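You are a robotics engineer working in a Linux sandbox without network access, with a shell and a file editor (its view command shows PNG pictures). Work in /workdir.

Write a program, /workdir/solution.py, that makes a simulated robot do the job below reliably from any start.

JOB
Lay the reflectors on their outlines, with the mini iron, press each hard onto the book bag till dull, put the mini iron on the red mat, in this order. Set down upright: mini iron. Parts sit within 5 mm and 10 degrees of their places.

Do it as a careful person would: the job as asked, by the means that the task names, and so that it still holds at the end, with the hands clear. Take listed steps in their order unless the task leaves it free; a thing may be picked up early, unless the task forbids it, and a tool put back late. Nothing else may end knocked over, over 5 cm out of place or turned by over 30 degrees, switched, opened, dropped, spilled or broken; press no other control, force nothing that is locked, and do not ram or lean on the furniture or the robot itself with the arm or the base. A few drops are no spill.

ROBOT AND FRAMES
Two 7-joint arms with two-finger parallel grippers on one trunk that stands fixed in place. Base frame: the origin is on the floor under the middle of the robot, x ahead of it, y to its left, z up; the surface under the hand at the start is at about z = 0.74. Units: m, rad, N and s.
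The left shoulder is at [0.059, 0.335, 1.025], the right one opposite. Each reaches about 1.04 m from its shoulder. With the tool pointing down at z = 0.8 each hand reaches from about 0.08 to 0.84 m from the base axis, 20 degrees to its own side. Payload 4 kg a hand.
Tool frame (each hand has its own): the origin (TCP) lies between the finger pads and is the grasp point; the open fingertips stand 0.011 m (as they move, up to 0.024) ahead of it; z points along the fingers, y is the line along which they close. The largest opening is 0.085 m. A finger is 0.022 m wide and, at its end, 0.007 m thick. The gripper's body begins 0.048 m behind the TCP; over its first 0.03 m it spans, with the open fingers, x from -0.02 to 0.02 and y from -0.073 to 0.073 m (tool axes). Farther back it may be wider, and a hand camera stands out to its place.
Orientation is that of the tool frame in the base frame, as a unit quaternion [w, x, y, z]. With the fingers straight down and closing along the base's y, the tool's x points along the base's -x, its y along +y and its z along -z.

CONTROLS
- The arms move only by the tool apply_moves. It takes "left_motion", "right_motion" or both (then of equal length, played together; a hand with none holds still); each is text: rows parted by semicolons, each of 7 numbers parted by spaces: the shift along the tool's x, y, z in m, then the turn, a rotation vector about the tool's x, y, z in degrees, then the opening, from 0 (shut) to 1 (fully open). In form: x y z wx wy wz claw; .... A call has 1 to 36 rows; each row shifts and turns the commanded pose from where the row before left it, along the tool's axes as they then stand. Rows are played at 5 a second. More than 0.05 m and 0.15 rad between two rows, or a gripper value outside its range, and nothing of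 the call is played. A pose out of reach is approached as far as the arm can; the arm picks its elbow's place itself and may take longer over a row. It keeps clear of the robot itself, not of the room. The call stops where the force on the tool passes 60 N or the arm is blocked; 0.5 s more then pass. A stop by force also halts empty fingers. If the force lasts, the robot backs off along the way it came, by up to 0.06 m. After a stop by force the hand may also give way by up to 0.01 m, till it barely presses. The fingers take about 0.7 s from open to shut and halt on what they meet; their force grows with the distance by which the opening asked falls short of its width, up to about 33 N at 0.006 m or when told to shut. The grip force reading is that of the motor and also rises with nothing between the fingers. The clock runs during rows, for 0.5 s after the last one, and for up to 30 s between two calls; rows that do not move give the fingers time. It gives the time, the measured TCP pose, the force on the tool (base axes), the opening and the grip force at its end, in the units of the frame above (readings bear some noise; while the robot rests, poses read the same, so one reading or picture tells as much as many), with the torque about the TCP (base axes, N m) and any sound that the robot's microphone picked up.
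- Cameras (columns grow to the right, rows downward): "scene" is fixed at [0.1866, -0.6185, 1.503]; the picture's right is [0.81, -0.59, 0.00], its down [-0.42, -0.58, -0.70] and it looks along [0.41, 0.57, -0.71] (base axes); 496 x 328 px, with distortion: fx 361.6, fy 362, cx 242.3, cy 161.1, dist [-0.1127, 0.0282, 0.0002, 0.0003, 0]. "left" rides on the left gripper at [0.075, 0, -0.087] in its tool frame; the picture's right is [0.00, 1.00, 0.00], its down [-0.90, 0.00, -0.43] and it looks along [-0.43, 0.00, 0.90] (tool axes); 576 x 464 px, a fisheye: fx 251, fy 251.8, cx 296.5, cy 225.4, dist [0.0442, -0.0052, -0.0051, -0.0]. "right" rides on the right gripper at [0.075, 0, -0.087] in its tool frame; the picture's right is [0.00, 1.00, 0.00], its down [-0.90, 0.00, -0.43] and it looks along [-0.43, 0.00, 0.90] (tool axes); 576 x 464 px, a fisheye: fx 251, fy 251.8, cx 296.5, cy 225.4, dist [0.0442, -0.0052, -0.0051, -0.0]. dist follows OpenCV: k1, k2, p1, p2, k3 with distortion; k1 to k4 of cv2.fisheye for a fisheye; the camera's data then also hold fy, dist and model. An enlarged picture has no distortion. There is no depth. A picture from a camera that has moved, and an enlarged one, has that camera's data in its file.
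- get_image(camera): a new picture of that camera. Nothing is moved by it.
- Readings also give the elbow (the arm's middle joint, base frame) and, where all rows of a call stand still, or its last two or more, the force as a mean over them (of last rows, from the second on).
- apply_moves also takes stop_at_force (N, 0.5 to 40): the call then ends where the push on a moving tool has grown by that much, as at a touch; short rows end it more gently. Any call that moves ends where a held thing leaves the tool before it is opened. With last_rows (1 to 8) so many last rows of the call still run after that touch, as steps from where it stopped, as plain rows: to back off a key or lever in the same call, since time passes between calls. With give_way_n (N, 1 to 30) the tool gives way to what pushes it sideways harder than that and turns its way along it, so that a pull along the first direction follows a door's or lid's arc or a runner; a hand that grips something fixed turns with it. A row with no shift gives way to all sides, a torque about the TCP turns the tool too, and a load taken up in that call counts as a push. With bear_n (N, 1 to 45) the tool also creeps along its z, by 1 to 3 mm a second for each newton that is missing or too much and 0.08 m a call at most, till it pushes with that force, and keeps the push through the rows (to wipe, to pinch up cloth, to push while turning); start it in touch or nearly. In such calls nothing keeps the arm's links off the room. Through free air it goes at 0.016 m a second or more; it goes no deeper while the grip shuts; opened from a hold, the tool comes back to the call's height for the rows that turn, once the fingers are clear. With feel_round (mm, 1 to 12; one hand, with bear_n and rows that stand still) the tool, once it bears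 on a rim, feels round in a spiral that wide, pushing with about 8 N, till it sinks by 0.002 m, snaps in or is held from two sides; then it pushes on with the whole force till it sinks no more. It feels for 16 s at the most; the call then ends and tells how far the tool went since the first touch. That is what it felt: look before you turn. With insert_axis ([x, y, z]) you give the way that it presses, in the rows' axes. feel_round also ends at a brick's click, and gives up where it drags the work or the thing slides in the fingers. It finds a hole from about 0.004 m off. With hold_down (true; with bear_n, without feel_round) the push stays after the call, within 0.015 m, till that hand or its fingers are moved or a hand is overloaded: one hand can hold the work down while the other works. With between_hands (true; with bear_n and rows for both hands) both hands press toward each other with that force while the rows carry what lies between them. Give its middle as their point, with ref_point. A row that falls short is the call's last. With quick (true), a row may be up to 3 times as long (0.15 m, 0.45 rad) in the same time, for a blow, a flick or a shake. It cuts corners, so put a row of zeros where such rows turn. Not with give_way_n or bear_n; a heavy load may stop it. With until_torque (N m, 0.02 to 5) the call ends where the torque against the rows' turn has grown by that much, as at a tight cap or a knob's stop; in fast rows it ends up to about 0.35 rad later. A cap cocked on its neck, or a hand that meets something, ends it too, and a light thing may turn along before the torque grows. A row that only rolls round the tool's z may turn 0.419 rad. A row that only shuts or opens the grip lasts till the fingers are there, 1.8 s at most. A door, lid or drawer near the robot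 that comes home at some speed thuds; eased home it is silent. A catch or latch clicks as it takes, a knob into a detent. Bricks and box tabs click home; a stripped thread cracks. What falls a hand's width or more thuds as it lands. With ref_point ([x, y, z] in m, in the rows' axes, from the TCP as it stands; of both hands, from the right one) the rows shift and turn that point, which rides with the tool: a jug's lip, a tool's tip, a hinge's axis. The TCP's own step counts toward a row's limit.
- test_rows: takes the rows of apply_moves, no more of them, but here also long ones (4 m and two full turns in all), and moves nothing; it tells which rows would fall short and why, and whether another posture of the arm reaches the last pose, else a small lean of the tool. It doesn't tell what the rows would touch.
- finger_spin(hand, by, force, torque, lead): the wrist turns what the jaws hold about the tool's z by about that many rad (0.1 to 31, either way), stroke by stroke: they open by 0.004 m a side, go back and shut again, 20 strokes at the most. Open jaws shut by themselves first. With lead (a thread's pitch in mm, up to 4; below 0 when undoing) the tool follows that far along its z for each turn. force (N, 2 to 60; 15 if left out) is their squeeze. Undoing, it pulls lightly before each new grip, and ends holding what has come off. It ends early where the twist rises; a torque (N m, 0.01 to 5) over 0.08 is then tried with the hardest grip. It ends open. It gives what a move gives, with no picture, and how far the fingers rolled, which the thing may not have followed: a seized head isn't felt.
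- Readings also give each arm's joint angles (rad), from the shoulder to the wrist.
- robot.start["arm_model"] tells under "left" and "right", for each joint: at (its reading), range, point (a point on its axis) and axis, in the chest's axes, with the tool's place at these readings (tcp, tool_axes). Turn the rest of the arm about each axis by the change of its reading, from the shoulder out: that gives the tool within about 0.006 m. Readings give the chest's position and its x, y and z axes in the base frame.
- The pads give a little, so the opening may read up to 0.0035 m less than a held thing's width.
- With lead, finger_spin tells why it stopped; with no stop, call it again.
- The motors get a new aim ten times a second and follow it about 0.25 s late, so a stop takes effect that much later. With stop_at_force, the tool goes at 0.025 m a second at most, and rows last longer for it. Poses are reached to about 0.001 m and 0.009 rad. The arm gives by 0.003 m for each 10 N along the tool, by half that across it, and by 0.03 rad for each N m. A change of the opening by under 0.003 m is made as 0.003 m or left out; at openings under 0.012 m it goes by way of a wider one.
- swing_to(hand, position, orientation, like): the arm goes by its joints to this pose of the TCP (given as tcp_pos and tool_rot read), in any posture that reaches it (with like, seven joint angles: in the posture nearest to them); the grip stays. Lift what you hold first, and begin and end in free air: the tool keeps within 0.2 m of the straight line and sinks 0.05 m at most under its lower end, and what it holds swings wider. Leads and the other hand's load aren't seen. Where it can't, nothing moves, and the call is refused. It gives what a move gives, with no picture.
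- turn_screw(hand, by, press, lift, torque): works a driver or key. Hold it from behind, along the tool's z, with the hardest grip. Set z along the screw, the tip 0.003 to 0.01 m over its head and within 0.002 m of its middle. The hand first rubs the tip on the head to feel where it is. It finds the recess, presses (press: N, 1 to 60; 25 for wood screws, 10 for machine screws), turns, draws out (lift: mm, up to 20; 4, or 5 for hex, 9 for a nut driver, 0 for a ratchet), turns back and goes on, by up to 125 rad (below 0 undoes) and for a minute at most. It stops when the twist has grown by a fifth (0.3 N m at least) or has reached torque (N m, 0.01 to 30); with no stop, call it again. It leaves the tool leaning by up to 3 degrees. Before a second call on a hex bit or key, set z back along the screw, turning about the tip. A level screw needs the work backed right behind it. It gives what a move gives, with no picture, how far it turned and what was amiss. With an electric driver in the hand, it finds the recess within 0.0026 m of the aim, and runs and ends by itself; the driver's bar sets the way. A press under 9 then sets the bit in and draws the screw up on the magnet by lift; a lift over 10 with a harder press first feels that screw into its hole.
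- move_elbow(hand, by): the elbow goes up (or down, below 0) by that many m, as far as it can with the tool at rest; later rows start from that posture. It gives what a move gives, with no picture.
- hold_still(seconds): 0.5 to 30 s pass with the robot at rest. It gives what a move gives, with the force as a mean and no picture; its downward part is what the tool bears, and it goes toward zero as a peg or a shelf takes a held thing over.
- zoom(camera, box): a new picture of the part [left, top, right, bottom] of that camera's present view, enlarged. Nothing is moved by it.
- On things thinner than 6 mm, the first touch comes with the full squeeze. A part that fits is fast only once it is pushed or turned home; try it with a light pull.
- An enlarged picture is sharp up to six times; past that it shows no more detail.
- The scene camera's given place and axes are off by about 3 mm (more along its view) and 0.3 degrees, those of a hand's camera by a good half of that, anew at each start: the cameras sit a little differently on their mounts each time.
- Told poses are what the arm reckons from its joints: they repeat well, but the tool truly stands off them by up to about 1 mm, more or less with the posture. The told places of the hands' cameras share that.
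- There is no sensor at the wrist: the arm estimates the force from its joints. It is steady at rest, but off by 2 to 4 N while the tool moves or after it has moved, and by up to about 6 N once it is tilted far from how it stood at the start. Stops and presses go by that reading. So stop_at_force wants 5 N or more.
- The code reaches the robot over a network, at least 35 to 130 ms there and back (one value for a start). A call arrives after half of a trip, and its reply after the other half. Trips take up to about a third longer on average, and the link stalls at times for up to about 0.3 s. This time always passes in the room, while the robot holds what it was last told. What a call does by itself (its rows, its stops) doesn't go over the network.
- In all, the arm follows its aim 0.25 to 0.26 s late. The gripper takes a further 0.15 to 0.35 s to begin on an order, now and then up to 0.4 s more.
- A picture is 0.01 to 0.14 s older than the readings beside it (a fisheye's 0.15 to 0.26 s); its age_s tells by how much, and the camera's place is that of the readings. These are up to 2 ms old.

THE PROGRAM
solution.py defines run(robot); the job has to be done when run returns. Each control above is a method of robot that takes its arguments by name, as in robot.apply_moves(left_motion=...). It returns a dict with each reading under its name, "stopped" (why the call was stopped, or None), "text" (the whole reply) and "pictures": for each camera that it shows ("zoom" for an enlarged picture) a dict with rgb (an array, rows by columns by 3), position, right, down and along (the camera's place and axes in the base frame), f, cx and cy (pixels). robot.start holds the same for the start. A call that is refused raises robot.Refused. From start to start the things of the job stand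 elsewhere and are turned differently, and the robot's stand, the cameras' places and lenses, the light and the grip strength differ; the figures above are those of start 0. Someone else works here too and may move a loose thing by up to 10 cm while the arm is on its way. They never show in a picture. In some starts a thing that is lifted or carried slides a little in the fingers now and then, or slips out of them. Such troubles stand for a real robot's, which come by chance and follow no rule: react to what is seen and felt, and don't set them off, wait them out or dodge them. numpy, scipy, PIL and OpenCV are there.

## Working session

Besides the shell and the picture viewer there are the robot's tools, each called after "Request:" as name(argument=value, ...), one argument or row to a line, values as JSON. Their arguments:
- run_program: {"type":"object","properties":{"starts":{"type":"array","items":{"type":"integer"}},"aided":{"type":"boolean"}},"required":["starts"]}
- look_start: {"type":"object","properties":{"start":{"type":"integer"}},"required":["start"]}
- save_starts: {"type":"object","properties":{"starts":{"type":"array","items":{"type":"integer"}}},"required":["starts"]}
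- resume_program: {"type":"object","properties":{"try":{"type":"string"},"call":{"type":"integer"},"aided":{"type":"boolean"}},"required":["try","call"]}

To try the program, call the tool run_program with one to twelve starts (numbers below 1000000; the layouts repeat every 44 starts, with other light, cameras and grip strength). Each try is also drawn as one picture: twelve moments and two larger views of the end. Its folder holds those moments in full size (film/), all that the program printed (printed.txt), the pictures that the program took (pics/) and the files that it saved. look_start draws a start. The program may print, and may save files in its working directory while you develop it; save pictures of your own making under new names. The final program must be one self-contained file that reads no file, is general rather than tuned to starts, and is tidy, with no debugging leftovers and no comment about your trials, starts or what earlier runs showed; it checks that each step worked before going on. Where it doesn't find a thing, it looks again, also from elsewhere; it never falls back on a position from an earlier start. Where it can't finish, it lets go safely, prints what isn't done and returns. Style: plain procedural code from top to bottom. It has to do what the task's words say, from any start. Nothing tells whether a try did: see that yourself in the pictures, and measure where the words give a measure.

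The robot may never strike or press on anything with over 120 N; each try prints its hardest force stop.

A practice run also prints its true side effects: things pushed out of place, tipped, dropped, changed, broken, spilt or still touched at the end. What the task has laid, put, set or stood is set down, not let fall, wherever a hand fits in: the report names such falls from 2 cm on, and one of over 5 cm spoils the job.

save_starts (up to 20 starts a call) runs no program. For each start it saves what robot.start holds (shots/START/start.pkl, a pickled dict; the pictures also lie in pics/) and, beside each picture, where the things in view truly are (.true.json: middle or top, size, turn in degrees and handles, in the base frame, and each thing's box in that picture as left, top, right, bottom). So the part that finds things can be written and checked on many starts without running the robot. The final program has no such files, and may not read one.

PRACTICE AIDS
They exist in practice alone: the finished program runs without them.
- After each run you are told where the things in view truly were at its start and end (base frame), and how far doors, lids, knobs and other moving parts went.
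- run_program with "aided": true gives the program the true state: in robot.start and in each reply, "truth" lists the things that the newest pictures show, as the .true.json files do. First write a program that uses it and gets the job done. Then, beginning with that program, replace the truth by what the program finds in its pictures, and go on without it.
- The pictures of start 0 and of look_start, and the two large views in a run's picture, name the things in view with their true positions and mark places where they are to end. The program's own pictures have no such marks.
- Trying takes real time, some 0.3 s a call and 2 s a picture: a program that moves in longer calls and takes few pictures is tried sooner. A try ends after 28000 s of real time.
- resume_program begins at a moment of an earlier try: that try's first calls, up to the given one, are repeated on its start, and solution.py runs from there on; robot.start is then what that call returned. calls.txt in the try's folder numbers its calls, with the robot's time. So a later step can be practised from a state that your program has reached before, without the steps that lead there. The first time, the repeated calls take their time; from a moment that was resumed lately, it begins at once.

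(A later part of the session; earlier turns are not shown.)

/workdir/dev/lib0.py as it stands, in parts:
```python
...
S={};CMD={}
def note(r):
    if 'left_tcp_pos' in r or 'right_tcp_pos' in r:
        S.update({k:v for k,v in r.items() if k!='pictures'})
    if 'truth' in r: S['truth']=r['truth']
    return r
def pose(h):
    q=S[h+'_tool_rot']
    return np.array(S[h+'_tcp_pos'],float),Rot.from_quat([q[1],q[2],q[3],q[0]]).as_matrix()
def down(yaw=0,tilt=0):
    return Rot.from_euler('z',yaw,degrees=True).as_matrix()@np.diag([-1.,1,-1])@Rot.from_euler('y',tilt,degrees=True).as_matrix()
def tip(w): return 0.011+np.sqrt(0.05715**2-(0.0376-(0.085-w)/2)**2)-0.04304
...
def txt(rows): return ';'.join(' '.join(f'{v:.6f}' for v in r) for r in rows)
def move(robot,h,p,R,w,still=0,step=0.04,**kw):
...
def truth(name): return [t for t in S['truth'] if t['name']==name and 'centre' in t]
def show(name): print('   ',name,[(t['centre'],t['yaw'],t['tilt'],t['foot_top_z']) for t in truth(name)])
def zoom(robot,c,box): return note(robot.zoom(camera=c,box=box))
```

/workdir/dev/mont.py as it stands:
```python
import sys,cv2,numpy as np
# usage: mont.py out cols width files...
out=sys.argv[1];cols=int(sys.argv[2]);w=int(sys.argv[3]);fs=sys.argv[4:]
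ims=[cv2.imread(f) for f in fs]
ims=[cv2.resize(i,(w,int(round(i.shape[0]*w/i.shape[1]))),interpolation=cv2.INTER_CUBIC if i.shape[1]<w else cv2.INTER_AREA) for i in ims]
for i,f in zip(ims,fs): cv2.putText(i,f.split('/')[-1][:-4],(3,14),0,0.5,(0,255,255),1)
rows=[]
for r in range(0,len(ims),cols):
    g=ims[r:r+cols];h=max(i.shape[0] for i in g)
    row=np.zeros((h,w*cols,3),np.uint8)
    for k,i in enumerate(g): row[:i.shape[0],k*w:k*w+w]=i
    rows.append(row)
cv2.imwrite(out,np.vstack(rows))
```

```bash
cd /workdir; head -52 runs/007_start1/printed.txt | sed -E 's/\(\[0.607, 0.333[^)]*\), \(\[0.607, 0.265[^)]*\),//; s/\(\[0.522, 0.31[^)]*\),//' | cut -c1-220;  python3 dev/mont.py dev/a.png 6 320 runs/007_start1/pics/*zoom*.png
```

```text
t=3.2 left got [0.6066 0.2067 0.8507] err [-0.4 -0.3  0.7] rot [0.  0.2 0.2] open 0.0683 ff 0.1 F [-1.4, 0.3, -0.8] stop  []
t=4.8 left got [0.6072 0.2069 0.7744] err [ 0.2    -0.1     0.1666] rot [0.  0.2 0. ] open 0.0683 ff 0.0 F [-1.4, -0.9, -1.2] stop  []
t=6.6 left got [0.6073 0.2069 0.7748] err [ 0.3    -0.1     0.5666] rot [0.  0.2 0. ] open 0.0559 ff 22.9 F [-1.5, -1.1, -1.2] stop  []
    reflective chevron [ ([0.608, 0.197, 0.757], -90.0, 0, [0.756, 0.759])]
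t=7.8 left got [0.6072 0.2064 0.8206] err [ 0.2 -0.6  0.6] rot [0.  0.2 0. ] open 0.0559 ff 23.4 F [-0.6, -0.3, 0.3] stop  []
    reflective chevron [ ([0.608, 0.197, 0.803], -90.0, 0, [0.802, 0.804])]
t=9.9 left got [ 0.6139 -0.0204  0.8002] err [-0.1 -0.4  0.2] rot [0.  0.2 0. ] open 0.0559 ff 23.0 F [-0.1, -0.5, -0.4] stop  []
    reflective chevron [ ([0.615, -0.03, 0.783], -90.0, 0, [0.781, 0.784])]
t=12.2 left got [ 0.6145 -0.0204  0.7849] err [ 0.5    -0.4     9.6666] rot [0.  0.2 0.2] open 0.0559 ff 23.0 F [-0.7, -0.2, 0.6] stop stopped in row 8 (left hand): the force on the tool changed  []
    reflective chevron [ ([0.615, -0.03, 0.767], -90.0, 0, [0.766, 0.769])]
t=13.8 left got [ 0.6146 -0.0204  0.7849] err [ 0.6 -0.4  0. ] rot [0.  0.2 0.2] open 0.068 ff 0.0 F [-0.6, -0.3, 0.4] stop  []
t=14.8 left got [ 0.6145 -0.0198  0.8207] err [0.5 0.2 0.7] rot [0.  0.  0.2] open 0.068 ff 0.0 F [-0.6, 1.5, 0.9] stop  []
    reflective chevron [ ([0.615, -0.03, 0.766], -90.0, 0, [0.765, 0.767])]
t=16.3 left got [ 0.6151 -0.0202  0.7895] err [ 0.1    -0.2    -0.2246] rot [-0.1 -0.1  0. ] open 0.0653 ff 0.1 F [0.2, -0.2, -1.1] stop  []
t=18.1 left got [ 0.6153 -0.0201  0.7826] err [ 0.3    -0.1    10.8754] rot [-0.  -0.2  0. ] open 0.0653 ff 0.0 F [-2.4, 0.8, 1.2] stop stopped in row 6 (left hand): the force on the tool changed  []
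t=19.4 left got [ 0.6157 -0.0214  0.7913] err [ 0.7    -1.4     6.6911] rot [-0.  -0.2 -0.2] open 0.0 ff 13.5 F [-2.5, 0.7, 10.4] stop  []
    reflective chevron [ ([0.633, -0.031, 0.766], -91.0, 0, [0.765, 0.768])]
t=20.3 left got [ 0.6153 -0.0199  0.819 ] err [ 0.3  0.1 -1. ] rot [ 0.2 -0.   0. ] open 0.0 ff 16.2 F [-1.7, -0.2, -0.5] stop stopped in row 2 (left hand): the held thing left the tool;  []
    reflective chevron [ ([0.633, -0.031, 0.766], -91.0, 0, [0.765, 0.767])]
t=21.6 left got [0.6139 0.0356 0.8005] err [-0.1  0.6  0.5] rot [ 0.2 -0.2  0. ] open 0.0 ff 16.4 F [-1.2, -0.3, 1.9] stop  []
    reflective chevron [ ([0.633, -0.031, 0.766], -91.0, 0, [0.765, 0.767])]
t=23.6 left got [0.614  0.0349 0.7888] err [ 0.     -0.1    13.5666] rot [ 0.2 -0.   0. ] open 0.0 ff 12.9 F [-0.7, 0.1, 2.1] stop stopped in row 7 (left hand): the force on the tool changed  []
    reflective chevron [ ([0.633, -0.031, 0.766], -91.0, 0, [0.765, 0.767])]
t=25.7 left got [0.614  0.0348 0.7885] err [ 0.  -0.2 -0.3] rot [ 0.2 -0.2  0. ] open 0.068 ff 0.0 F [-0.3, 0.0, -0.5] stop  []
t=26.6 left got [0.6143 0.0354 0.8203] err [0.3 0.4 0.3] rot [ 0.2 -0.2  0. ] open 0.068 ff 0.1 F [-1.6, 0.1, 0.9] stop  []
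    reflective chevron [ ([0.633, -0.031, 0.766], -91.0, 0, [0.765, 0.767])]
t=28.5 left got [0.5226 0.22   0.832 ] err [0.6 0.  2. ] rot [ 0.1 -0.2 -0.2] open 0.052 ff 0.0 F [-0.9, -0.6, 0.5] stop  []
t=29.9 left got [0.5224 0.2201 0.7779] err [0.4    0.1    0.5567] rot [ 0.2 -0.1 -0.2] open 0.052 ff 0.0 F [-1.9, 0.6, 1.1] stop  []
t=31.8 left got [0.5225 0.2202 0.7781] err [0.5    0.2    0.7567] rot [ 0.2 -0.1 -0.2] open 0.0381 ff 22.9 F [-1.9, 0.7, 1.2] stop  []
t=33.0 left got [0.5228 0.2201 0.8214] err [0.8 0.1 1.4] rot [ 0.2 -0.1 -0.2] open 0.0381 ff 22.5 F [-0.8, -1.4, -1.2] stop  []
    reflective dot [ ([0.524, 0.22, 0.8], -90.0, 0, [0.799, 0.802])]
t=35.3 left got [ 0.6136 -0.0297  0.799 ] err [-0.4  0.3 -1. ] rot [ 0.2 -0.1 -0.2] open 0.0381 ff 22.9 F [-1.3, -0.2, 0.5] stop  []
    reflective dot [ ([0.615, -0.03, 0.778], -90.0, 0, [0.777, 0.779])]
t=37.2 left got [ 0.6144 -0.03    0.7902] err [ 0.4     0.     11.8567] rot [-0.  -0.5 -0.2] open 0.0381 ff 22.3 F [-1.7, 0.3, 0.4] stop stopped in row 7 (left hand): the force on the tool changed  []
    reflective dot [ ([0.616, -0.03, 0.769], -90.0, 0, [0.768, 0.771])]
t=38.9 left got [ 0.6141 -0.0296  0.7903] err [0.1 0.4 0.1] rot [ 0.4 -0.1 -0.2] open 0.0508 ff 0.0 F [-1.2, 0.4, -0.1] stop  []
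t=40.0 left got [ 0.6138 -0.0306  0.8204] err [-0.2 -0.6  0.4] rot [ 0.4 -0.2 -0.2] open 0.0508 ff 0.1 F [-1.4, 0.5, 1.2] stop  []
    reflective dot [ ([0.615, -0.029, 0.769], -90.0, 0, [0.767, 0.77])]
t=41.0 left got [ 0.6151 -0.0287  0.793 ] err [ 0.1     0.3    -0.8238] rot [ 0.5 -0.  -0.2] open 0.0476 ff 0.0 F [-0.7, -0.2, 0.2] stop  []
t=42.7 left got [ 0.6165 -0.0291  0.7888] err [ 1.5    -0.1    12.9762] rot [ 0.4 -0.2 -0.2] open 0.0476 ff 0.1 F [-0.6, -0.4, 1.1] stop stopped in row 5 (left hand): the force on the tool changed  []
t=44.5 left got [ 0.6149 -0.0287  0.7902] err [-0.1     0.3     0.3805] rot [ 0.2 -0.  -0.2] open 0.0381 ff 22.9 F [-1.2, -0.6, 1.3] stop  []
    reflective dot [ ([0.616, -0.029, 0.769], -90.0, 1, [0.767, 0.77])]
t=45.6 left got [ 0.6153 -0.029   0.8196] err [ 0.3  0.  -0.4] rot [ 0.2 -0.  -0.2] open 0.0381 ff 22.6 F [-0.9, 0.0, 1.5] stop  []
    reflective dot [ ([0.616, -0.03, 0.798], -90.0, 1, [0.797, 0.8])]
t=47.2 left got [0.6136 0.0854 0.7997] err [-0.4  0.4 -0.3] rot [ 0.1  0.1 -0.2] open 0.0381 ff 22.5 F [-0.7, 0.1, 0.0] stop  []
    reflective dot [ ([0.615, 0.085, 0.778], -90.0, 1, [0.776, 0.78])]
t=49.2 left got [0.6148 0.0849 0.7882] err [ 0.8    -0.1     9.8567] rot [ 0.2 -0.  -0.2] open 0.0381 ff 23.2 F [-0.8, 0.3, 0.3] stop stopped in row 7 (left hand): the force on the tool changed  []
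    reflective dot [ ([0.616, 0.085, 0.767], -90.0, 1, [0.765, 0.768])]
t=50.9 left got [0.6149 0.0849 0.7881] err [ 0.9 -0.1 -0.1] rot [ 0.2 -0.  -0.2] open 0.0503 ff 0.0 F [-0.7, 0.1, 0.0] stop  []
t=51.8 left got [0.6144 0.0852 0.8204] err [0.4 0.2 0.4] rot [ 0.2 -0.  -0.2] open 0.0503 ff 0.1 F [-1.1, -0.2, -0.4] stop  []
    reflective dot [ ([0.616, 0.085, 0.766], -90.0, 0, [0.765, 0.767])]
t=55.1 left got [0.6968 0.1974 0.8301] err [-0.2  0.4  0.1] rot [-0.1  0.  -0.1] open 0.0423 ff 0.1 F [-2.5, -0.9, 1.1] stop  []
```

View /workdir/dev/a.png

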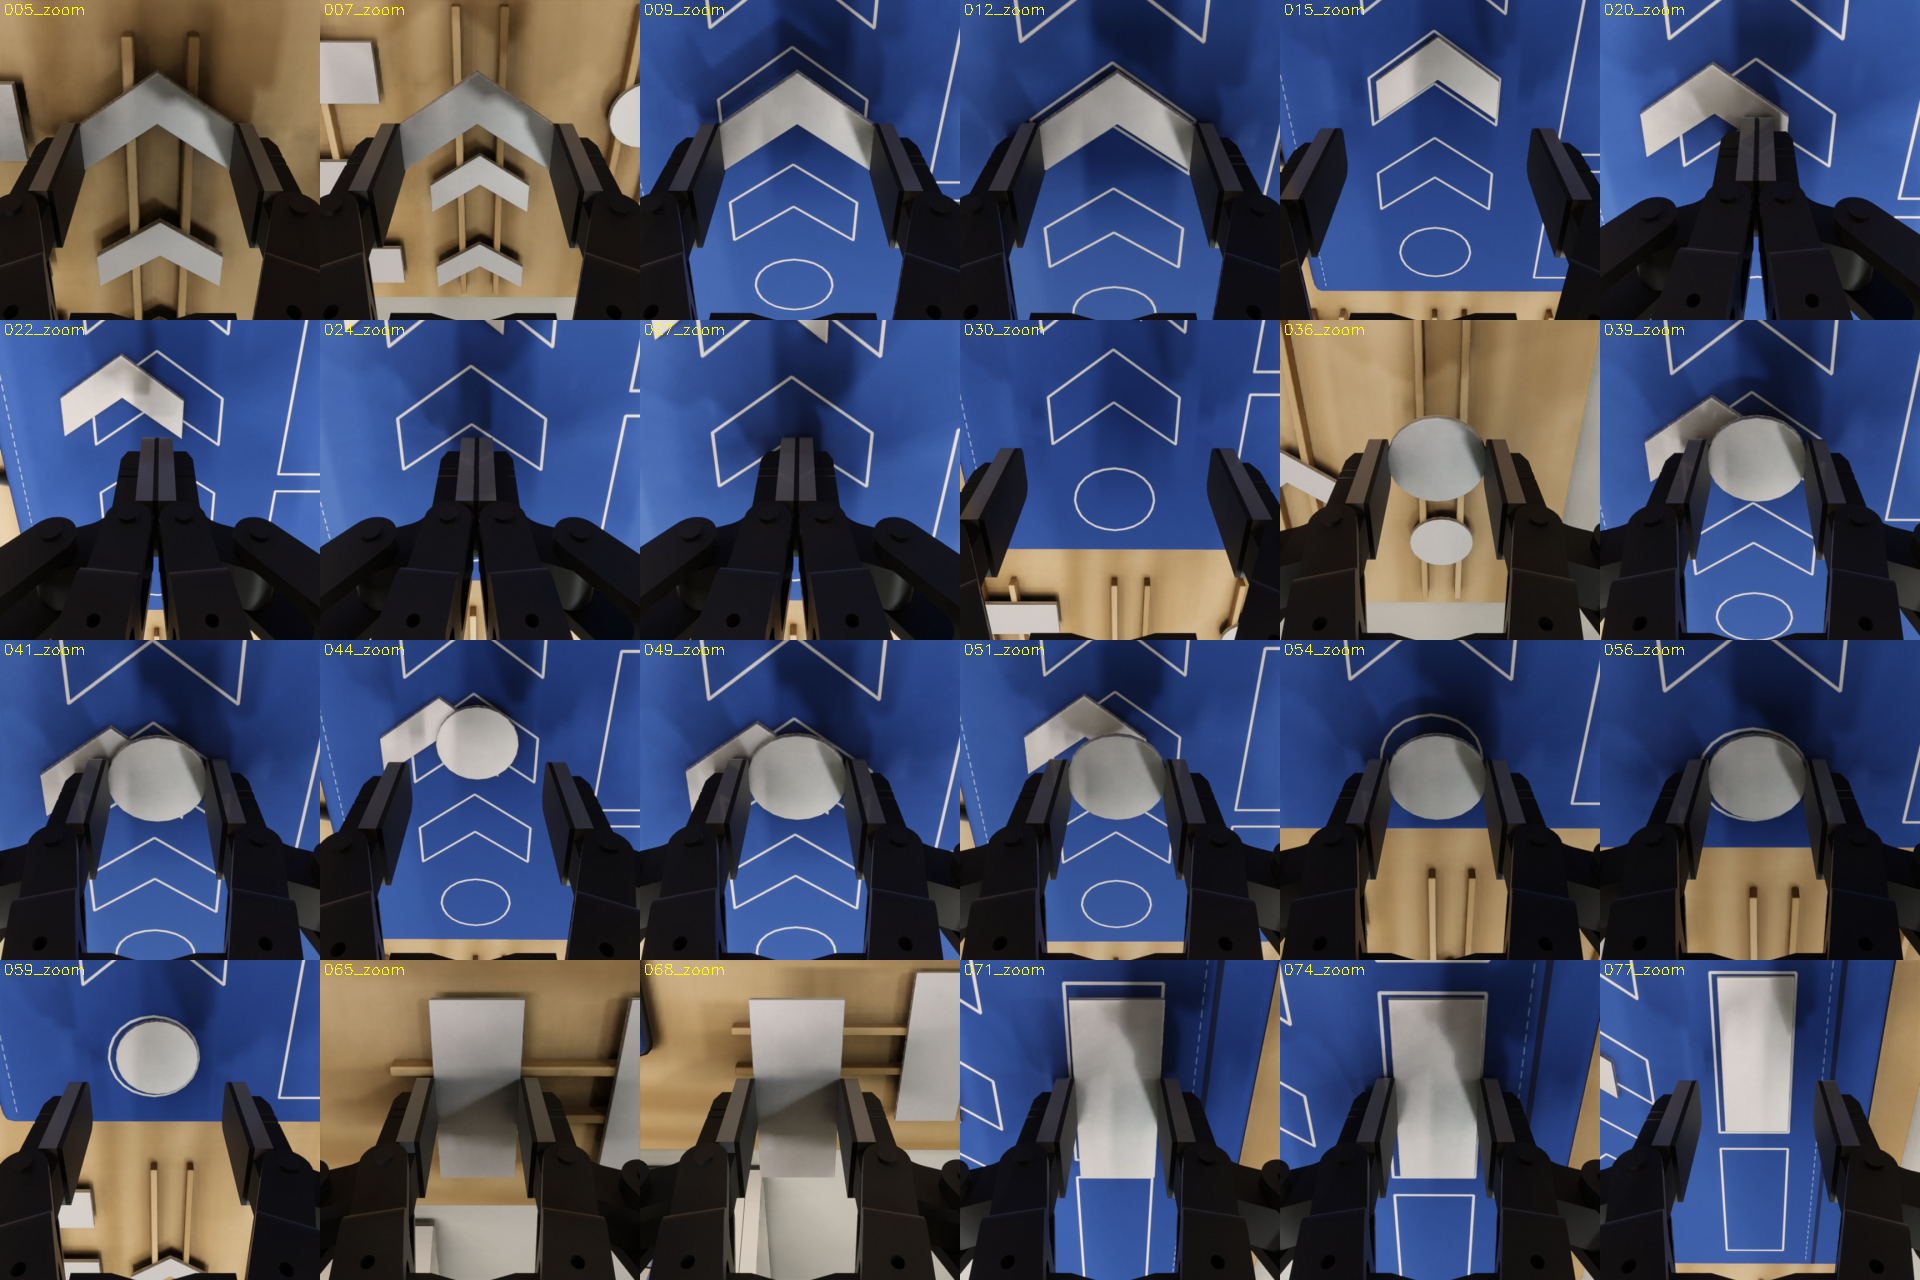

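```bash
cd /workdir; cat dev/lib0.py > solution.py; cat >> solution.py <<'E'
def run(robot):
    note(robot.start)
    h='left';R=down(90);B=[196,170,396,370]
    def rows(h,rs,**kw):
        r=note(robot.apply_moves(**{h+'_motion':txt(rs)},**kw))
        print('  rows',r['time'],S[h+'_tcp_pos'],S[h+'_opening'],S[h+'_finger_force'],S[h+'_force'],r['stopped'],[l for l in r['text'].split('\n') if not l.startswith(('left','right','chest','time','stopped'))])
    def place(x,y,w,R,name):
        move(robot,h,[x,y,0.80],R,0,still=1)
        move(robot,h,[x,y,0.755+tip(w)],R,0,step=0.003,stop_at_force=5)
        move(robot,h,CMD[h][0],R,w+0.012,still=2)
        move(robot,h,[x,y,0.82],R,w+0.012,still=1);show(name)
    def flatpick(x,y,z,w,R,name,dz):
        move(robot,h,[x,y,0.82],R,w+0.008,still=1)
        move(robot,h,[x,y,z+0.006+tip(w+0.008)],R,w+0.008,still=1)
        move(robot,h,[x,y,z-0.01+tip(w+0.008)],R,w+0.008,step=0.003,stop_at_force=5)
        p=CMD[h][0].copy();p[2]+=dz
        move(robot,h,p,R,w+0.008)
        rows(h,[[0,0,0,0,0,0,(w+d)/0.085] for d in (0.004,0.004,0.0,0.0,-0.004,-0.004,-0.004)])
        zoom(robot,h,B);show(name)
        move(robot,h,[x,y,0.82],R,0,still=1,step=0.01);zoom(robot,h,B);show(name)
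    n='reflective chevron'
    for dz,y in((0,0.035),(0.001,-0.02),(-0.001,0.035),(0.0005,-0.02)):
        print('dz',dz)
        c=min(truth(n),key=lambda t:t['centre'][1])['centre']
        flatpick(c[0]-0.001,c[1]+0.01,0.765,0.056,R,n,dz)
        place(0.613,y,0.056,R,n)
    n='reflective dot'
    c=min(truth(n),key=lambda t:t['centre'][1])['centre']
    flatpick(c[0]-0.001,c[1],0.765,0.038,R,n,0)
    place(0.613,0.085,0.038,R,n)
    n='reflective bar'
    c=min(truth(n),key=lambda t:t['centre'][1])['centre']
    flatpick(c[0]-0.001,c[1],0.765,0.032,R,n,0)
    place(0.533,-0.03,0.032,R,n)
    move(robot,h,[0.55,0.3,0.95],down(90),0.085)
    h='right'
    move(robot,h,[0.575,-0.32,0.9],down(0),0.06,still=1)
    move(robot,h,[0.575,-0.32,0.815],down(0),0.06,still=1,step=0.02)
    r=note(robot.hold_still(seconds=0.5));print(r['right_force'])
    move(robot,h,[0.575,-0.32,0.815],down(0),0,still=3)
    move(robot,h,[0.575,-0.32,0.87],down(0),0,still=1,step=0.02);show('mini iron')
    r=note(robot.hold_still(seconds=0.5));print(r['right_force'],r['right_ft_torque'])
    note(robot.get_image(camera='right'))
E
```

```text
(no output)
```

Request:
resume_program(
  try="runs/007_start1",
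  call=67,
  aided=true,
)

```text
start 1: the program ran to its end; ended at 177 s after 80 calls; force stops 0; side effects: mini iron is still touched; picture: runs/008_start1/film.png
truly, at the start (base frame, m): book bag middle [0.604, -0.03, 0.756], turned -90.0 degrees; reflective chevron middle [0.607, 0.333, 0.757], turned -90.0 degrees; reflective chevron middle [0.607, 0.265, 0.757], turned -90.0 degrees; reflective chevron middle [0.607, 0.197, 0.757], turned -90.0 degrees; reflective dot middle [0.522, 0.31, 0.757], turned -90.0 degrees; reflective dot middle [0.522, 0.22, 0.757], turned -90.0 degrees; reflective bar middle [0.697, 0.333, 0.757], turned -90.0 degrees; reflective bar middle [0.697, 0.265, 0.757], turned -90.0 degrees; reflective bar middle [0.697, 0.197, 0.757], turned -90.0 degrees; mini iron middle [0.591, -0.32, 0.792], turned 0.0 degrees; red mat top [0.587, -0.32, 0.754], turned 0.0 degrees; mini iron slider middle [0.631, -0.32, 0.792], slid to 0.011 (shut 0.0, open 0.011); red mat middle [0.587, -0.32, 0.751], turned 0.0 degrees; reflector board middle [0.607, -0.03, 0.748], turned -90.0 degrees
truly, at the end (base frame, m): book bag middle [0.604, -0.03, 0.756], turned -90.0 degrees; reflective chevron middle [0.607, 0.333, 0.757], turned -90.0 degrees; reflective chevron middle [0.607, 0.265, 0.757], turned -90.0 degrees; reflective chevron middle [0.614, -0.03, 0.766], turned -90.0 degrees; reflective dot middle [0.522, 0.31, 0.757], turned -90.0 degrees; reflective dot middle [0.615, 0.084, 0.766], turned -90.0 degrees; reflective bar middle [0.697, 0.333, 0.757], turned -90.0 degrees; reflective bar middle [0.697, 0.265, 0.757], turned -90.0 degrees; reflective bar middle [0.534, -0.03, 0.766], turned 0.0 degrees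; mini iron middle [0.591, -0.32, 0.846], turned 0.0 degrees; red mat top [0.587, -0.32, 0.754], turned 0.0 degrees; mini iron slider middle [0.631, -0.32, 0.846], slid to 0.011 (shut 0.0, open 0.011); red mat middle [0.587, -0.32, 0.751], turned 0.0 degrees; reflector board middle [0.607, -0.03, 0.748], turned -90.0 degrees; reflector leaflet middle [0.884, -0.035, 0.873], turned -89.0 degrees
truly, parts that move: mini iron slider slides from 0 (shut) to 11 (open) mm: 11 at the start, 11 to 11 on the way, 11 at the end
.1    0.5    0.2209] rot [ 0.   0.  -0.3] open 0.0396 ff 0.1 F [-0.8, -0.5, -0.4] stop  []
t=154.8 left got [ 0.5353 -0.0296  0.7874] err [0.3    0.4    9.3209] rot [ 0.   0.  -0.3] open 0.0396 ff 0.1 F [0.0, 0.6, 1.5] stop stopped in row 4 (left hand): the force on the tool changed  []
t=155.6 left got [ 0.5353 -0.0298  0.7874] err [0.3 0.2 0. ] rot [ 0.   0.  -0.3] open 0.0396 ff 0.1 F [0.1, 0.5, 1.1] stop  []
  rows 157.8 [0.5354, -0.0295, 0.7883] 0.032 17.9 [-1.2, 0.3, 1.8] None []
    reflective bar [([0.697, 0.333, 0.757], -90.0, 0, [0.756, 0.758]), ([0.697, 0.265, 0.757], -90.0, 0, [0.756, 0.758]), ([0.536, -0.03, 0.766], 0.0, 0, [0.765, 0.767])]
t=159.4 left got [ 0.5351 -0.0292  0.8198] err [ 0.1  0.8 -0.2] rot [ 0.   0.2 -0.3] open 0.032 ff 22.1 F [-0.4, 0.8, -0.4] stop  []
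    reflective bar [([0.697, 0.333, 0.757], -90.0, 0, [0.756, 0.758]), ([0.697, 0.265, 0.757], -90.0, 0, [0.756, 0.758]), ([0.536, -0.03, 0.797], 0.0, 0, [0.796, 0.799])]
t=160.4 left got [ 0.533  -0.0291  0.8001] err [0.  0.9 0.1] rot [ 0.   0.  -0.3] open 0.032 ff 21.9 F [-0.2, -0.8, -0.9] stop  []
t=162.2 left got [ 0.5332 -0.0291  0.7887] err [0.2    0.9    9.6783] rot [ 0.   0.2 -0.3] open 0.032 ff 21.7 F [-1.1, 0.5, 0.7] stop stopped in row 6 (left hand): the force on the tool changed  []
t=163.8 left got [ 0.5332 -0.0291  0.7886] err [ 0.2  0.9 -0.1] rot [ 0.   0.2 -0.3] open 0.044 ff 0.0 F [-0.8, 0.5, -0.1] stop  []
t=164.7 left got [ 0.5328 -0.0289  0.8198] err [-0.2  1.1 -0.2] rot [ 0.   0.2 -0.3] open 0.044 ff 0.0 F [-0.1, 0.3, 0.0] stop  []
    reflective bar [([0.697, 0.333, 0.757], -90.0, 0, [0.756, 0.758]), ([0.697, 0.265, 0.757], -90.0, 0, [0.756, 0.758]), ([0.534, -0.03, 0.766], 0.0, 0, [0.765, 0.767])]
t=167.8 left got [0.5518 0.301  0.9489] err [ 1.8  1.  -1.1] rot [ 0.1 -0.1 -0.3] open 0.0852 ff 0.2 F [-0.1, -0.5, 0.3] stop  []
t=169.7 right got [ 0.5749 -0.3203  0.8996] err [-0.1 -0.3 -0.4] rot [0. 0. 0.] open 0.0604 ff 0.0 F [-0.3, 0.6, 0.7] stop  []
t=171.4 right got [ 0.575  -0.32    0.8143] err [ 0.   0.  -0.7] rot [0. 0. 0.] open 0.0604 ff 0.1 F [-0.1, 1.9, 1.7] stop  []
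[-0.1, 1.9, 1.7]
t=174.6 right got [ 0.5751 -0.3199  0.8148] err [ 0.1  0.1 -0.2] rot [ 0.  -0.1  0. ] open 0.0275 ff 22.9 F [-0.3, 3.3, 0.5] stop  []
t=176.0 right got [ 0.5753 -0.3198  0.8698] err [ 0.3  0.2 -0.2] rot [ 0.  -0.1  0. ] open 0.0275 ff 22.7 F [1.2, 0.5, -4.7] stop  []
    mini iron [([0.591, -0.32, 0.847], 0.0, 0, [0.809, 0.885])]
[1.3, 0.5, -4.7] [-0.32, 0.28, -0.07]
```

```bash
cd /workdir; grep -vE '^t=' runs/008_start1/printed.txt | sed -E 's/\(\[0.607, 0.333[^)]*\), \(\[0.607, 0.265[^)]*\),//; s/\(\[0.522, 0.31[^)]*\),//' | cut -c1-160 | head -30; tail -3 runs/008_start1/calls.txt; ls runs/008_start1/pics/*right.png
```

```text
dz 0
  rows 82.7 [0.6307, -0.0212, 0.7849] 0.0559 12.7 [-0.4, 0.0, 2.1] None []
    reflective chevron [ ([0.631, -0.031, 0.766], -90.0, 0, [0.765, 0.767])]
    reflective chevron [ ([0.631, -0.031, 0.801], -90.0, 0, [0.799, 0.802])]
    reflective chevron [ ([0.614, 0.025, 0.766], -90.0, 0, [0.765, 0.767])]
dz 0.001
  rows 97.0 [0.6134, 0.035, 0.785] 0.0559 17.6 [-0.3, -0.2, 2.7] None []
    reflective chevron [ ([0.614, 0.025, 0.766], -90.0, 0, [0.765, 0.767])]
    reflective chevron [ ([0.614, 0.025, 0.8], -90.0, 0, [0.799, 0.802])]
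    reflective chevron [ ([0.614, -0.03, 0.766], -90.0, 0, [0.765, 0.767])]
dz -0.001
  rows 112.5 [0.6126, -0.0203, 0.7848] 0.0559 10.5 [-0.6, -0.5, 4.6] None []
    reflective chevron [ ([0.614, -0.03, 0.766], -90.0, 0, [0.765, 0.767])]
    reflective chevron [ ([0.614, -0.029, 0.8], -90.0, 0, [0.799, 0.801])]
    reflective chevron [ ([0.614, 0.026, 0.766], -90.0, 0, [0.765, 0.767])]
dz 0.0005
  rows 127.8 [0.6134, 0.036, 0.7849] 0.0559 10.8 [-1.0, 1.3, 4.2] None []
    reflective chevron [ ([0.614, 0.025, 0.766], -90.0, 0, [0.765, 0.767])]
    reflective chevron [ ([0.614, 0.026, 0.801], -90.0, 0, [0.8, 0.802])]
    reflective chevron [ ([0.614, -0.03, 0.766], -90.0, 0, [0.765, 0.767])]
  rows 144.3 [0.616, 0.0852, 0.7882] 0.0381 18.0 [-2.6, 1.8, 3.5] None []
    reflective dot [ ([0.617, 0.084, 0.766], -90.0, 0, [0.765, 0.767])]
    reflective dot [ ([0.617, 0.084, 0.766], -90.0, 0, [0.765, 0.767])]
    reflective dot [ ([0.615, 0.084, 0.766], -90.0, 0, [0.765, 0.767])]
  rows 157.8 [0.5354, -0.0295, 0.7883] 0.032 17.9 [-1.2, 0.3, 1.8] None []
    reflective bar [([0.697, 0.333, 0.757], -90.0, 0, [0.756, 0.758]), ([0.697, 0.265, 0.757], -90.0, 0, [0.756, 0.758]), ([0.536, -0.03, 0.766], 0.0, 0, [0.765
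    reflective bar [([0.697, 0.333, 0.757], -90.0, 0, [0.756, 0.758]), ([0.697, 0.265, 0.757], -90.0, 0, [0.756, 0.758]), ([0.536, -0.03, 0.797], 0.0, 0, [0.796
    reflective bar [([0.697, 0.333, 0.757], -90.0, 0, [0.756, 0.758]), ([0.697, 0.265, 0.757], -90.0, 0, [0.756, 0.758]), ([0.534, -0.03, 0.766], 0.0, 0, [0.765
[-0.1, 1.9, 1.7]
    mini iron [([0.591, -0.32, 0.847], 0.0, 0, [0.809, 0.885])]
145 176.0 s apply_moves
146 177.1 s hold_still
147 177.1 s get_image
runs/008_start1/pics/174_right.png
```

```bash
cd /workdir; grep -A8 '144.3' runs/008_start1/printed.txt | cut -c1-200; python3 dev/mont.py dev/a.png 3 480 $(ls runs/008_start1/pics/*zoom*.png | tail -4 | head -2) runs/008_start1/pics/174_right.png
```

```text
  rows 144.3 [0.616, 0.0852, 0.7882] 0.0381 18.0 [-2.6, 1.8, 3.5] None []
    reflective dot [([0.522, 0.31, 0.757], -90.0, 0, [0.756, 0.758]), ([0.617, 0.084, 0.766], -90.0, 0, [0.765, 0.767])]
t=145.3 left got [0.6159 0.0855 0.8073] err [  0.9   0.5 -12.7] rot [-0.1 -0.1 -0.3] open 0.0 ff 18.7 F [-0.5, -1.0, 0.2] stop stopped in row 3 (left hand): the held thing left the tool;  []
    reflective dot [([0.522, 0.31, 0.757], -90.0, 0, [0.756, 0.758]), ([0.617, 0.084, 0.766], -90.0, 0, [0.765, 0.767])]
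t=146.3 left got [0.6136 0.0858 0.8001] err [0.6 0.8 0.1] rot [ 0.   0.  -0.3] open 0.0 ff 19.1 F [-0.6, 0.1, -0.2] stop  []
t=148.1 left got [0.6134 0.0855 0.7913] err [ 0.4     0.5    12.9567] rot [ 0.   0.  -0.3] open 0.0 ff 13.0 F [0.1, 0.4, 0.9] stop stopped in row 6 (left hand): the force on the tool changed  []
t=149.8 left got [0.6135 0.0854 0.7915] err [0.5 0.4 0.2] rot [ 0.   0.  -0.3] open 0.0496 ff 0.1 F [0.4, -0.7, 0.9] stop  []
t=150.8 left got [0.6136 0.0854 0.8202] err [0.6 0.4 0.2] rot [ 0.   0.  -0.3] open 0.0496 ff 0.2 F [-2.0, -0.1, 0.2] stop  []
    reflective dot [([0.522, 0.31, 0.757], -90.0, 0, [0.756, 0.758]), ([0.615, 0.084, 0.766], -90.0, 0, [0.765, 0.767])]
```

View /workdir/dev/a.png

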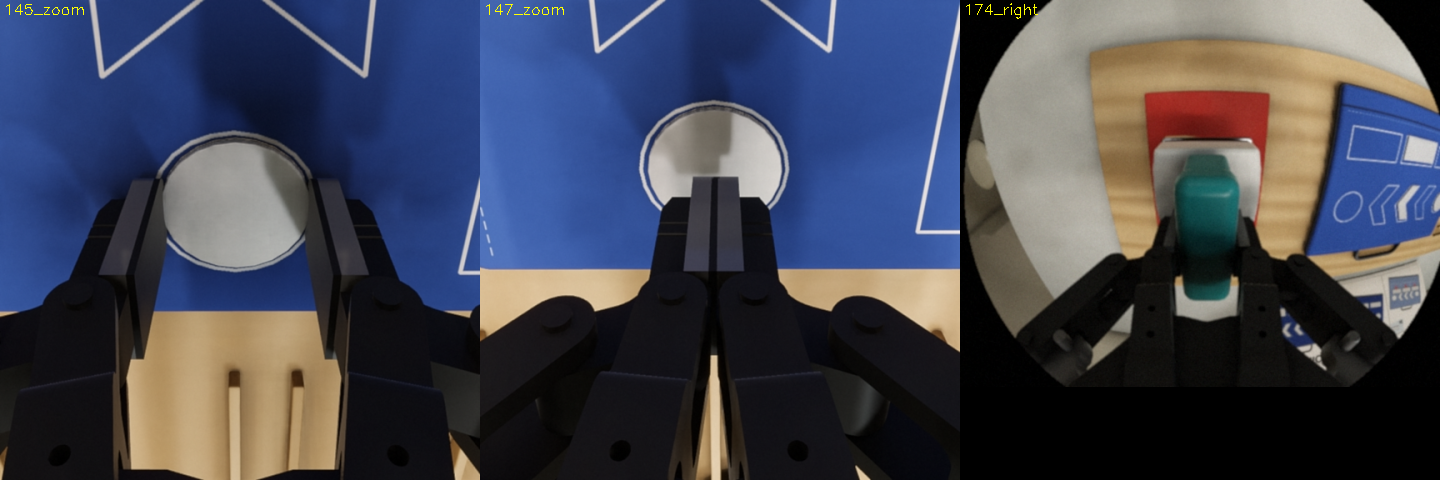

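```bash
cd /workdir; cat dev/lib0.py > solution.py; cat >> solution.py <<'E'
def run(robot):
    note(robot.start)
    h='right';R=down(0)
    def rows(h,rs,**kw):
        r=note(robot.apply_moves(**{h+'_motion':txt(rs)},**kw))
        print('  rows',r['time'],S[h+'_tcp_pos'],S[h+'_tool_rot'],S[h+'_opening'],S[h+'_finger_force'],S[h+'_force'],S[h+'_ft_torque'],r['stopped'],[l for l in r['text'].split('\n') if not l.startswith(('left','right','chest','time','stopped'))])
    move(robot,'left',[0.52,0.2,0.95],down(0),0.085,still=1)
    def look():
        zoom(robot,'left',[40,130,240,330])
    look()
    def press(x,y,F,n):
        print('PRESS',F,n)
        move(robot,h,[x,y,0.85],R,0,still=1)
        move(robot,h,[x,y,0.835],R,0,still=1)
        print(S[h+'_force'])
        move(robot,h,[x,y,0.81],R,0,step=0.004,stop_at_force=6)
        rows(h,[[0]*7]*n,bear_n=F)
        show('mini iron')
        r=note(robot.hold_still(seconds=0.5));print(r['right_tcp_pos'],r['right_force'])
        CMD[h]=(pose(h)[0],R)
        move(robot,h,[x,y,0.86],R,0,step=0.02)
        move(robot,h,[x,-0.2,0.87],R,0,still=1)
        look();show('reflective chevron');show('book bag')
    for F,n in ((10,10),(20,10),(30,10),(30,25),(42,25)):
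        press(0.614,-0.025,F,n)
    print(S['truth'])
E
```

```text
(no output)
```

Request:
resume_program(
  try="runs/008_start1",
  call=147,
  aided=true,
)

```text
start 1: the program ran to its end; ended at 241 s after 42 calls; force stops 0; side effects: mini iron is still touched; picture: runs/009_start1/film.png
truly, at the start (base frame, m): book bag middle [0.604, -0.03, 0.756], turned -90.0 degrees; reflective chevron middle [0.607, 0.333, 0.757], turned -90.0 degrees; reflective chevron middle [0.607, 0.265, 0.757], turned -90.0 degrees; reflective chevron middle [0.607, 0.197, 0.757], turned -90.0 degrees; reflective dot middle [0.522, 0.31, 0.757], turned -90.0 degrees; reflective dot middle [0.522, 0.22, 0.757], turned -90.0 degrees; reflective bar middle [0.697, 0.333, 0.757], turned -90.0 degrees; reflective bar middle [0.697, 0.265, 0.757], turned -90.0 degrees; reflective bar middle [0.697, 0.197, 0.757], turned -90.0 degrees; mini iron middle [0.591, -0.32, 0.792], turned 0.0 degrees; red mat top [0.587, -0.32, 0.754], turned 0.0 degrees; mini iron slider middle [0.631, -0.32, 0.792], slid to 0.011 (shut 0.0, open 0.011); red mat middle [0.587, -0.32, 0.751], turned 0.0 degrees; reflector board middle [0.607, -0.03, 0.748], turned -90.0 degrees
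truly, at the end (base frame, m): book bag middle [0.605, -0.029, 0.756], turned -90.0 degrees; reflective chevron middle [0.607, 0.333, 0.757], turned -90.0 degrees; reflective chevron middle [0.607, 0.265, 0.757], turned -90.0 degrees; reflective chevron middle [0.615, -0.029, 0.766], turned -90.0 degrees; reflective dot middle [0.522, 0.31, 0.757], turned -90.0 degrees; reflective dot middle [0.616, 0.085, 0.766], turned -90.0 degrees; reflective bar middle [0.697, 0.333, 0.757], turned -90.0 degrees; reflective bar middle [0.697, 0.265, 0.757], turned -90.0 degrees; reflective bar middle [0.535, -0.029, 0.766], turned 0.0 degrees; mini iron middle [0.625, -0.203, 0.823], turned 0.0 degrees; red mat top [0.587, -0.32, 0.754], turned 0.0 degrees; mini iron slider middle [0.665, -0.203, 0.823], slid to 0.011 (shut 0.0, open 0.011); red mat middle [0.587, -0.32, 0.751], turned 0.0 degrees; reflector board middle [0.607, -0.03, 0.748], turned -90.0 degrees; reflector leaflet middle [0.884, -0.035, 0.873], turned -89.0 degrees
truly, parts that move: mini iron slider slides from 0 (shut) to 11 (open) mm: 11 at the start, 11 to 11 on the way, 11 at the end
3.7  -3.2 -29.2] rot [ 0.  -0.1 -0.1] open 0.0275 ff 22.3 F [-1.2, 1.6, -3.0] stop  []
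    reflective chevron [([0.607, 0.333, 0.757], -90.0, 0, [0.756, 0.758]), ([0.607, 0.265, 0.757], -90.0, 0, [0.756, 0.758]), ([0.615, -0.029, 0.766], -90.0, 0, [0.765, 0.767])]
    book bag [([0.605, -0.029, 0.756], -90.0, 0, [0.748, 0.765])]
[{'name': 'book bag', 'centre': [0.605, -0.029, 0.756], 'size': [0.31, 0.254, 0.017], 'yaw': -90.0, 'tilt': 0, 'foot_top_z': [0.748, 0.765]}, {'name': 'reflective chevron', 'centre': [0.607, 0.333, 0.757], 'size': [0.041, 0.056, 0.002], 'yaw': -90.0, 'tilt': 0, 'foot_top_z': [0.756, 0.758]}, {'name': 'reflective chevron', 'centre': [0.607, 0.265, 0.757], 'size': [0.041, 0.056, 0.002], 'yaw': -90.0, 'tilt': 0, 'foot_top_z': [0.756, 0.758]}, {'name': 'reflective chevron', 'centre': [0.615, -0.029, 0.766], 'size': [0.041, 0.056, 0.002], 'yaw': -90.0, 'tilt': 0, 'foot_top_z': [0.765, 0.767]}, {'name': 'reflective dot', 'centre': [0.522, 0.31, 0.757], 'size': [0.038, 0.038, 0.002], 'yaw': -90.0, 'tilt': 0, 'foot_top_z': [0.756, 0.758]}, {'name': 'reflective dot', 'centre': [0.616, 0.085, 0.766], 'size': [0.038, 0.038, 0.002], 'yaw': -90.0, 'tilt': 0, 'foot_top_z': [0.765, 0.767]}, {'name': 'reflective bar', 'centre': [0.697, 0.333, 0.757], 'size': [0.032, 0.08, 0.002], 'yaw': -90.0, 'tilt': 0, 'foot_top_z': [0.756, 0.758]}, {'name': 'reflective bar', 'centre': [0.697, 0.265, 0.757], 'size': [0.032, 0.08, 0.002], 'yaw': -90.0, 'tilt': 0, 'foot_top_z': [0.756, 0.758]}, {'name': 'reflective bar', 'centre': [0.535, -0.029, 0.766], 'size': [0.032, 0.08, 0.002], 'yaw': 0.0, 'tilt': 0, 'foot_top_z': [0.765, 0.767]}, {'name': 'mini iron', 'centre': [0.625, -0.203, 0.823], 'size': [0.123, 0.07, 0.076], 'yaw': 0.0, 'tilt': 0, 'foot_top_z': [0.785, 0.861], 'handles': [[0.605, -0.203, 0.851]]}, {'name': 'red mat', 'top': [0.587, -0.32, 0.754], 'size':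 [0.18, 0.12], 'yaw': 0.0}, {'name': 'mini iron slider', 'centre': [0.665, -0.203, 0.823], 'moves': 'slides', 'axis': [1.0, 0.0, -0.01], 'now': 0.011, 'shut_open': [0.0, 0.011]}, {'name': 'red mat', 'centre': [0.587, -0.32, 0.751], 'size': [0.18, 0.12, 0.005], 'yaw': 0.0, 'tilt': 0, 'foot_top_z': [0.749, 0.754]}, {'name': 'reflector board', 'centre': [0.607, -0.03, 0.748], 'size': [0.82, 0.32, 0.016], 'yaw': -90.0, 'tilt': 0, 'foot_top_z': [0.74, 0.756]}, {'name': 'reflector leaflet', 'centre': [0.884, -0.035, 0.873], 'size': [0.42, 0.193, 0.265], 'yaw': -89.0, 'tilt': 0, 'foot_top_z': [0.74, 1.005]}]
```

```bash
cd /workdir; grep -vE "^\[\{|book bag|reflective" runs/009_start1/printed.txt | cut -c1-330; python3 dev/mont.py dev/a.png 3 576 runs/009_start1/pics/*zoom*.png
```

```text
t=181.3 left got [0.5199 0.1997 0.9509] err [-0.1 -0.3  0.9] rot [-0.1  0.2  0. ] open 0.0852 ff 0.1 F [-1.2, 0.0, -0.3] stop  []
PRESS 10 10
t=183.8 right got [ 0.613  -0.0248  0.8491] err [-1.   0.2 -0.9] rot [ 0.  -0.1  0. ] open 0.0275 ff 22.7 F [0.9, -0.7, -2.6] stop  []
t=184.8 right got [ 0.6138 -0.025   0.8345] err [-0.2  0.  -0.5] rot [ 0.  -0.1  0. ] open 0.0275 ff 22.6 F [0.1, 0.1, -2.3] stop  []
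[0.1, 0.1, -2.3]
t=186.3 right got [ 0.6142 -0.0244  0.8283] err [ 0.2  0.6 18.3] rot [ 0.  -0.1  0. ] open 0.0275 ff 22.6 F [-0.3, -0.8, -0.9] stop stopped in row 5 (right hand): the force on the tool changed []
  rows 188.9 [0.6139, -0.0244, 0.8283] [0.001, 0.0, 1.0, 0.0] 0.0275 23.0 [-2.5, -0.9, 6.1] [-0.23, 0.02, 0.08] None []
    mini iron [([0.63, -0.024, 0.805], 0.0, 0, [0.767, 0.843])]
[0.614, -0.0244, 0.8283] [-2.5, -1.1, 5.9]
t=191.0 right got [ 0.6132 -0.0254  0.8544] err [-0.8 -0.4 -5.6] rot [0. 0. 0.] open 0.0275 ff 22.8 F [-1.2, 1.3, -3.5] stop  []
t=192.8 right got [ 0.6135 -0.2011  0.8649] err [-0.5 -1.1 -5.1] rot [-0.1 -0.1 -0.1] open 0.0275 ff 22.9 F [1.8, -0.7, -2.2] stop  []
PRESS 20 10
t=194.8 right got [ 0.6131 -0.0254  0.8446] err [-0.9 -0.4 -5.4] rot [ 0.  -0.1  0. ] open 0.0275 ff 22.6 F [0.3, -2.1, -4.0] stop  []
t=195.7 right got [ 0.6139 -0.0252  0.8292] err [-0.1 -0.2 -5.8] rot [ 0.  -0.1  0. ] open 0.0275 ff 22.9 F [-0.7, -0.3, -2.9] stop  []
[-0.7, -0.3, -2.9]
t=196.9 right got [ 0.6143 -0.0251  0.8284] err [ 0.3 -0.1 18.4] rot [ 0.  -0.1  0. ] open 0.0275 ff 22.7 F [-0.4, 0.1, -1.5] stop stopped in row 3 (right hand): the force on the tool changed []
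  rows 199.5 [0.6144, -0.025, 0.8283] [0.003, 0.0, 1.0, 0.001] 0.0275 22.6 [-4.0, -0.1, 15.6] [-0.43, 0.14, -0.01] None []
    mini iron [([0.63, -0.025, 0.805], 0.0, 0, [0.767, 0.843])]
[0.6144, -0.025, 0.8283] [-3.8, 0.0, 15.5]
t=201.7 right got [ 0.6134 -0.0258  0.8466] err [ -0.6  -0.8 -13.4] rot [-0.1  0.   0. ] open 0.0275 ff 22.0 F [0.9, -1.4, -3.3] stop  []
t=203.6 right got [ 0.6132 -0.2012  0.8571] err [ -0.8  -1.2 -12.9] rot [ 0.  -0.1 -0.1] open 0.0275 ff 23.0 F [-1.1, -0.4, -2.1] stop  []
PRESS 30 10
t=205.4 right got [ 0.6127 -0.0254  0.8363] err [ -1.3  -0.4 -13.7] rot [0. 0. 0.] open 0.0275 ff 22.7 F [-0.3, 0.3, -2.1] stop  []
t=206.4 right got [ 0.614  -0.0251  0.8278] err [ 0.  -0.1 -7.2] rot [ 0.  -0.2 -0.1] open 0.0275 ff 22.7 F [-1.2, 0.6, 7.4] stop  []
[-1.2, 0.6, 7.4]
t=207.5 right got [ 0.6142 -0.0252  0.8278] err [ 0.2 -0.2 17.8] rot [ 0.  -0.2 -0.1] open 0.0275 ff 22.7 F [-0.7, 1.6, -1.0] stop stopped in row 3 (right hand): the force on the tool changed []
  rows 210.1 [0.6154, -0.0244, 0.823] [0.008, 0.001, 1.0, 0.001] 0.0275 22.9 [-4.2, -2.7, 25.4] [-0.32, 0.15, 0.12] None []
    mini iron [([0.631, -0.024, 0.805], 0.0, 0, [0.767, 0.843])]
[0.6154, -0.0244, 0.823] [-4.2, -2.7, 25.5]
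t=212.4 right got [ 0.6117 -0.0269  0.8381] err [ -2.3  -1.9 -21.9] rot [-0.1  0.   0. ] open 0.0275 ff 23.0 F [0.6, 0.1, -4.1] stop  []
t=214.3 right got [ 0.6112 -0.2015  0.8484] err [ -2.8  -1.5 -21.6] rot [ 0.  -0.1 -0.1] open 0.0275 ff 22.9 F [-0.1, 0.6, -4.9] stop  []
PRESS 30 25
t=216.2 right got [ 0.6108 -0.026   0.8282] err [ -3.2  -1.  -21.8] rot [ 0.  -0.1  0. ] open 0.0275 ff 22.3 F [-0.4, 1.7, -4.3] stop  []
t=217.1 right got [ 0.6127 -0.0257  0.8227] err [ -1.3  -0.7 -12.3] rot [ 0.  -0.2  0. ] open 0.0275 ff 22.4 F [-1.5, -0.3, 10.8] stop  []
[-1.5, -0.3, 10.8]
t=218.3 right got [ 0.6125 -0.0256  0.8228] err [-1.5 -0.6 12.8] rot [ 0.  -0.2  0. ] open 0.0275 ff 22.9 F [-0.3, 0.6, -2.5] stop stopped in row 3 (right hand): the force on the tool changed []
  rows 223.8 [0.6136, -0.0251, 0.8229] [0.003, 0.0, 1.0, 0.001] 0.0275 22.5 [-4.5, -2.5, 26.1] [-0.47, 0.86, 0.1] None []
    mini iron [([0.629, -0.025, 0.805], 0.0, 0, [0.767, 0.843])]
[0.6139, -0.025, 0.8228] [-5.3, -1.8, 24.1]
t=226.0 right got [ 0.6117 -0.0262  0.8386] err [ -2.3  -1.2 -21.4] rot [-0.1  0.   0. ] open 0.0272 ff 22.6 F [0.2, -0.9, -3.6] stop  []
t=227.9 right got [ 0.6113 -0.2019  0.8494] err [ -2.7  -1.9 -20.6] rot [ 0.  -0.1 -0.1] open 0.0272 ff 23.1 F [-1.0, 1.4, -2.7] stop  []
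PRESS 42 25
t=229.8 right got [ 0.6116 -0.0262  0.829 ] err [ -2.4  -1.2 -21. ] rot [0. 0. 0.] open 0.0272 ff 22.6 F [-1.0, 0.4, -4.2] stop  []
t=230.7 right got [ 0.6128 -0.0256  0.8227] err [ -1.2  -0.6 -12.3] rot [ 0.  -0.2  0. ] open 0.0272 ff 23.2 F [-2.0, 0.5, 10.7] stop  []
[-2.0, 0.5, 10.7]
t=231.8 right got [ 0.6124 -0.0257  0.8227] err [-1.6 -0.7 12.7] rot [ 0.  -0.1  0. ] open 0.0272 ff 23.1 F [-0.3, 0.7, -1.3] stop stopped in row 3 (right hand): the force on the tool changed []
  rows 237.4 [0.6156, -0.0238, 0.8225] [0.005, 0.002, 1.0, 0.001] 0.0275 22.7 [-7.7, -3.6, 35.4] [-0.46, -0.1, -0.32] None []
    mini iron [([0.631, -0.024, 0.805], 0.0, 0, [0.767, 0.843])]
[0.6158, -0.0237, 0.8225] [-6.3, -4.4, 38.5]
t=239.4 right got [ 0.6103 -0.0278  0.8301] err [ -3.7  -2.8 -29.9] rot [0. 0. 0.] open 0.0275 ff 22.9 F [-0.5, 2.0, -4.8] stop  []
t=241.3 right got [ 0.6103 -0.2032  0.8408] err [ -3.7  -3.2 -29.2] rot [ 0.  -0.1 -0.1] open 0.0275 ff 22.3 F [-1.2, 1.6, -3.0] stop  []
```

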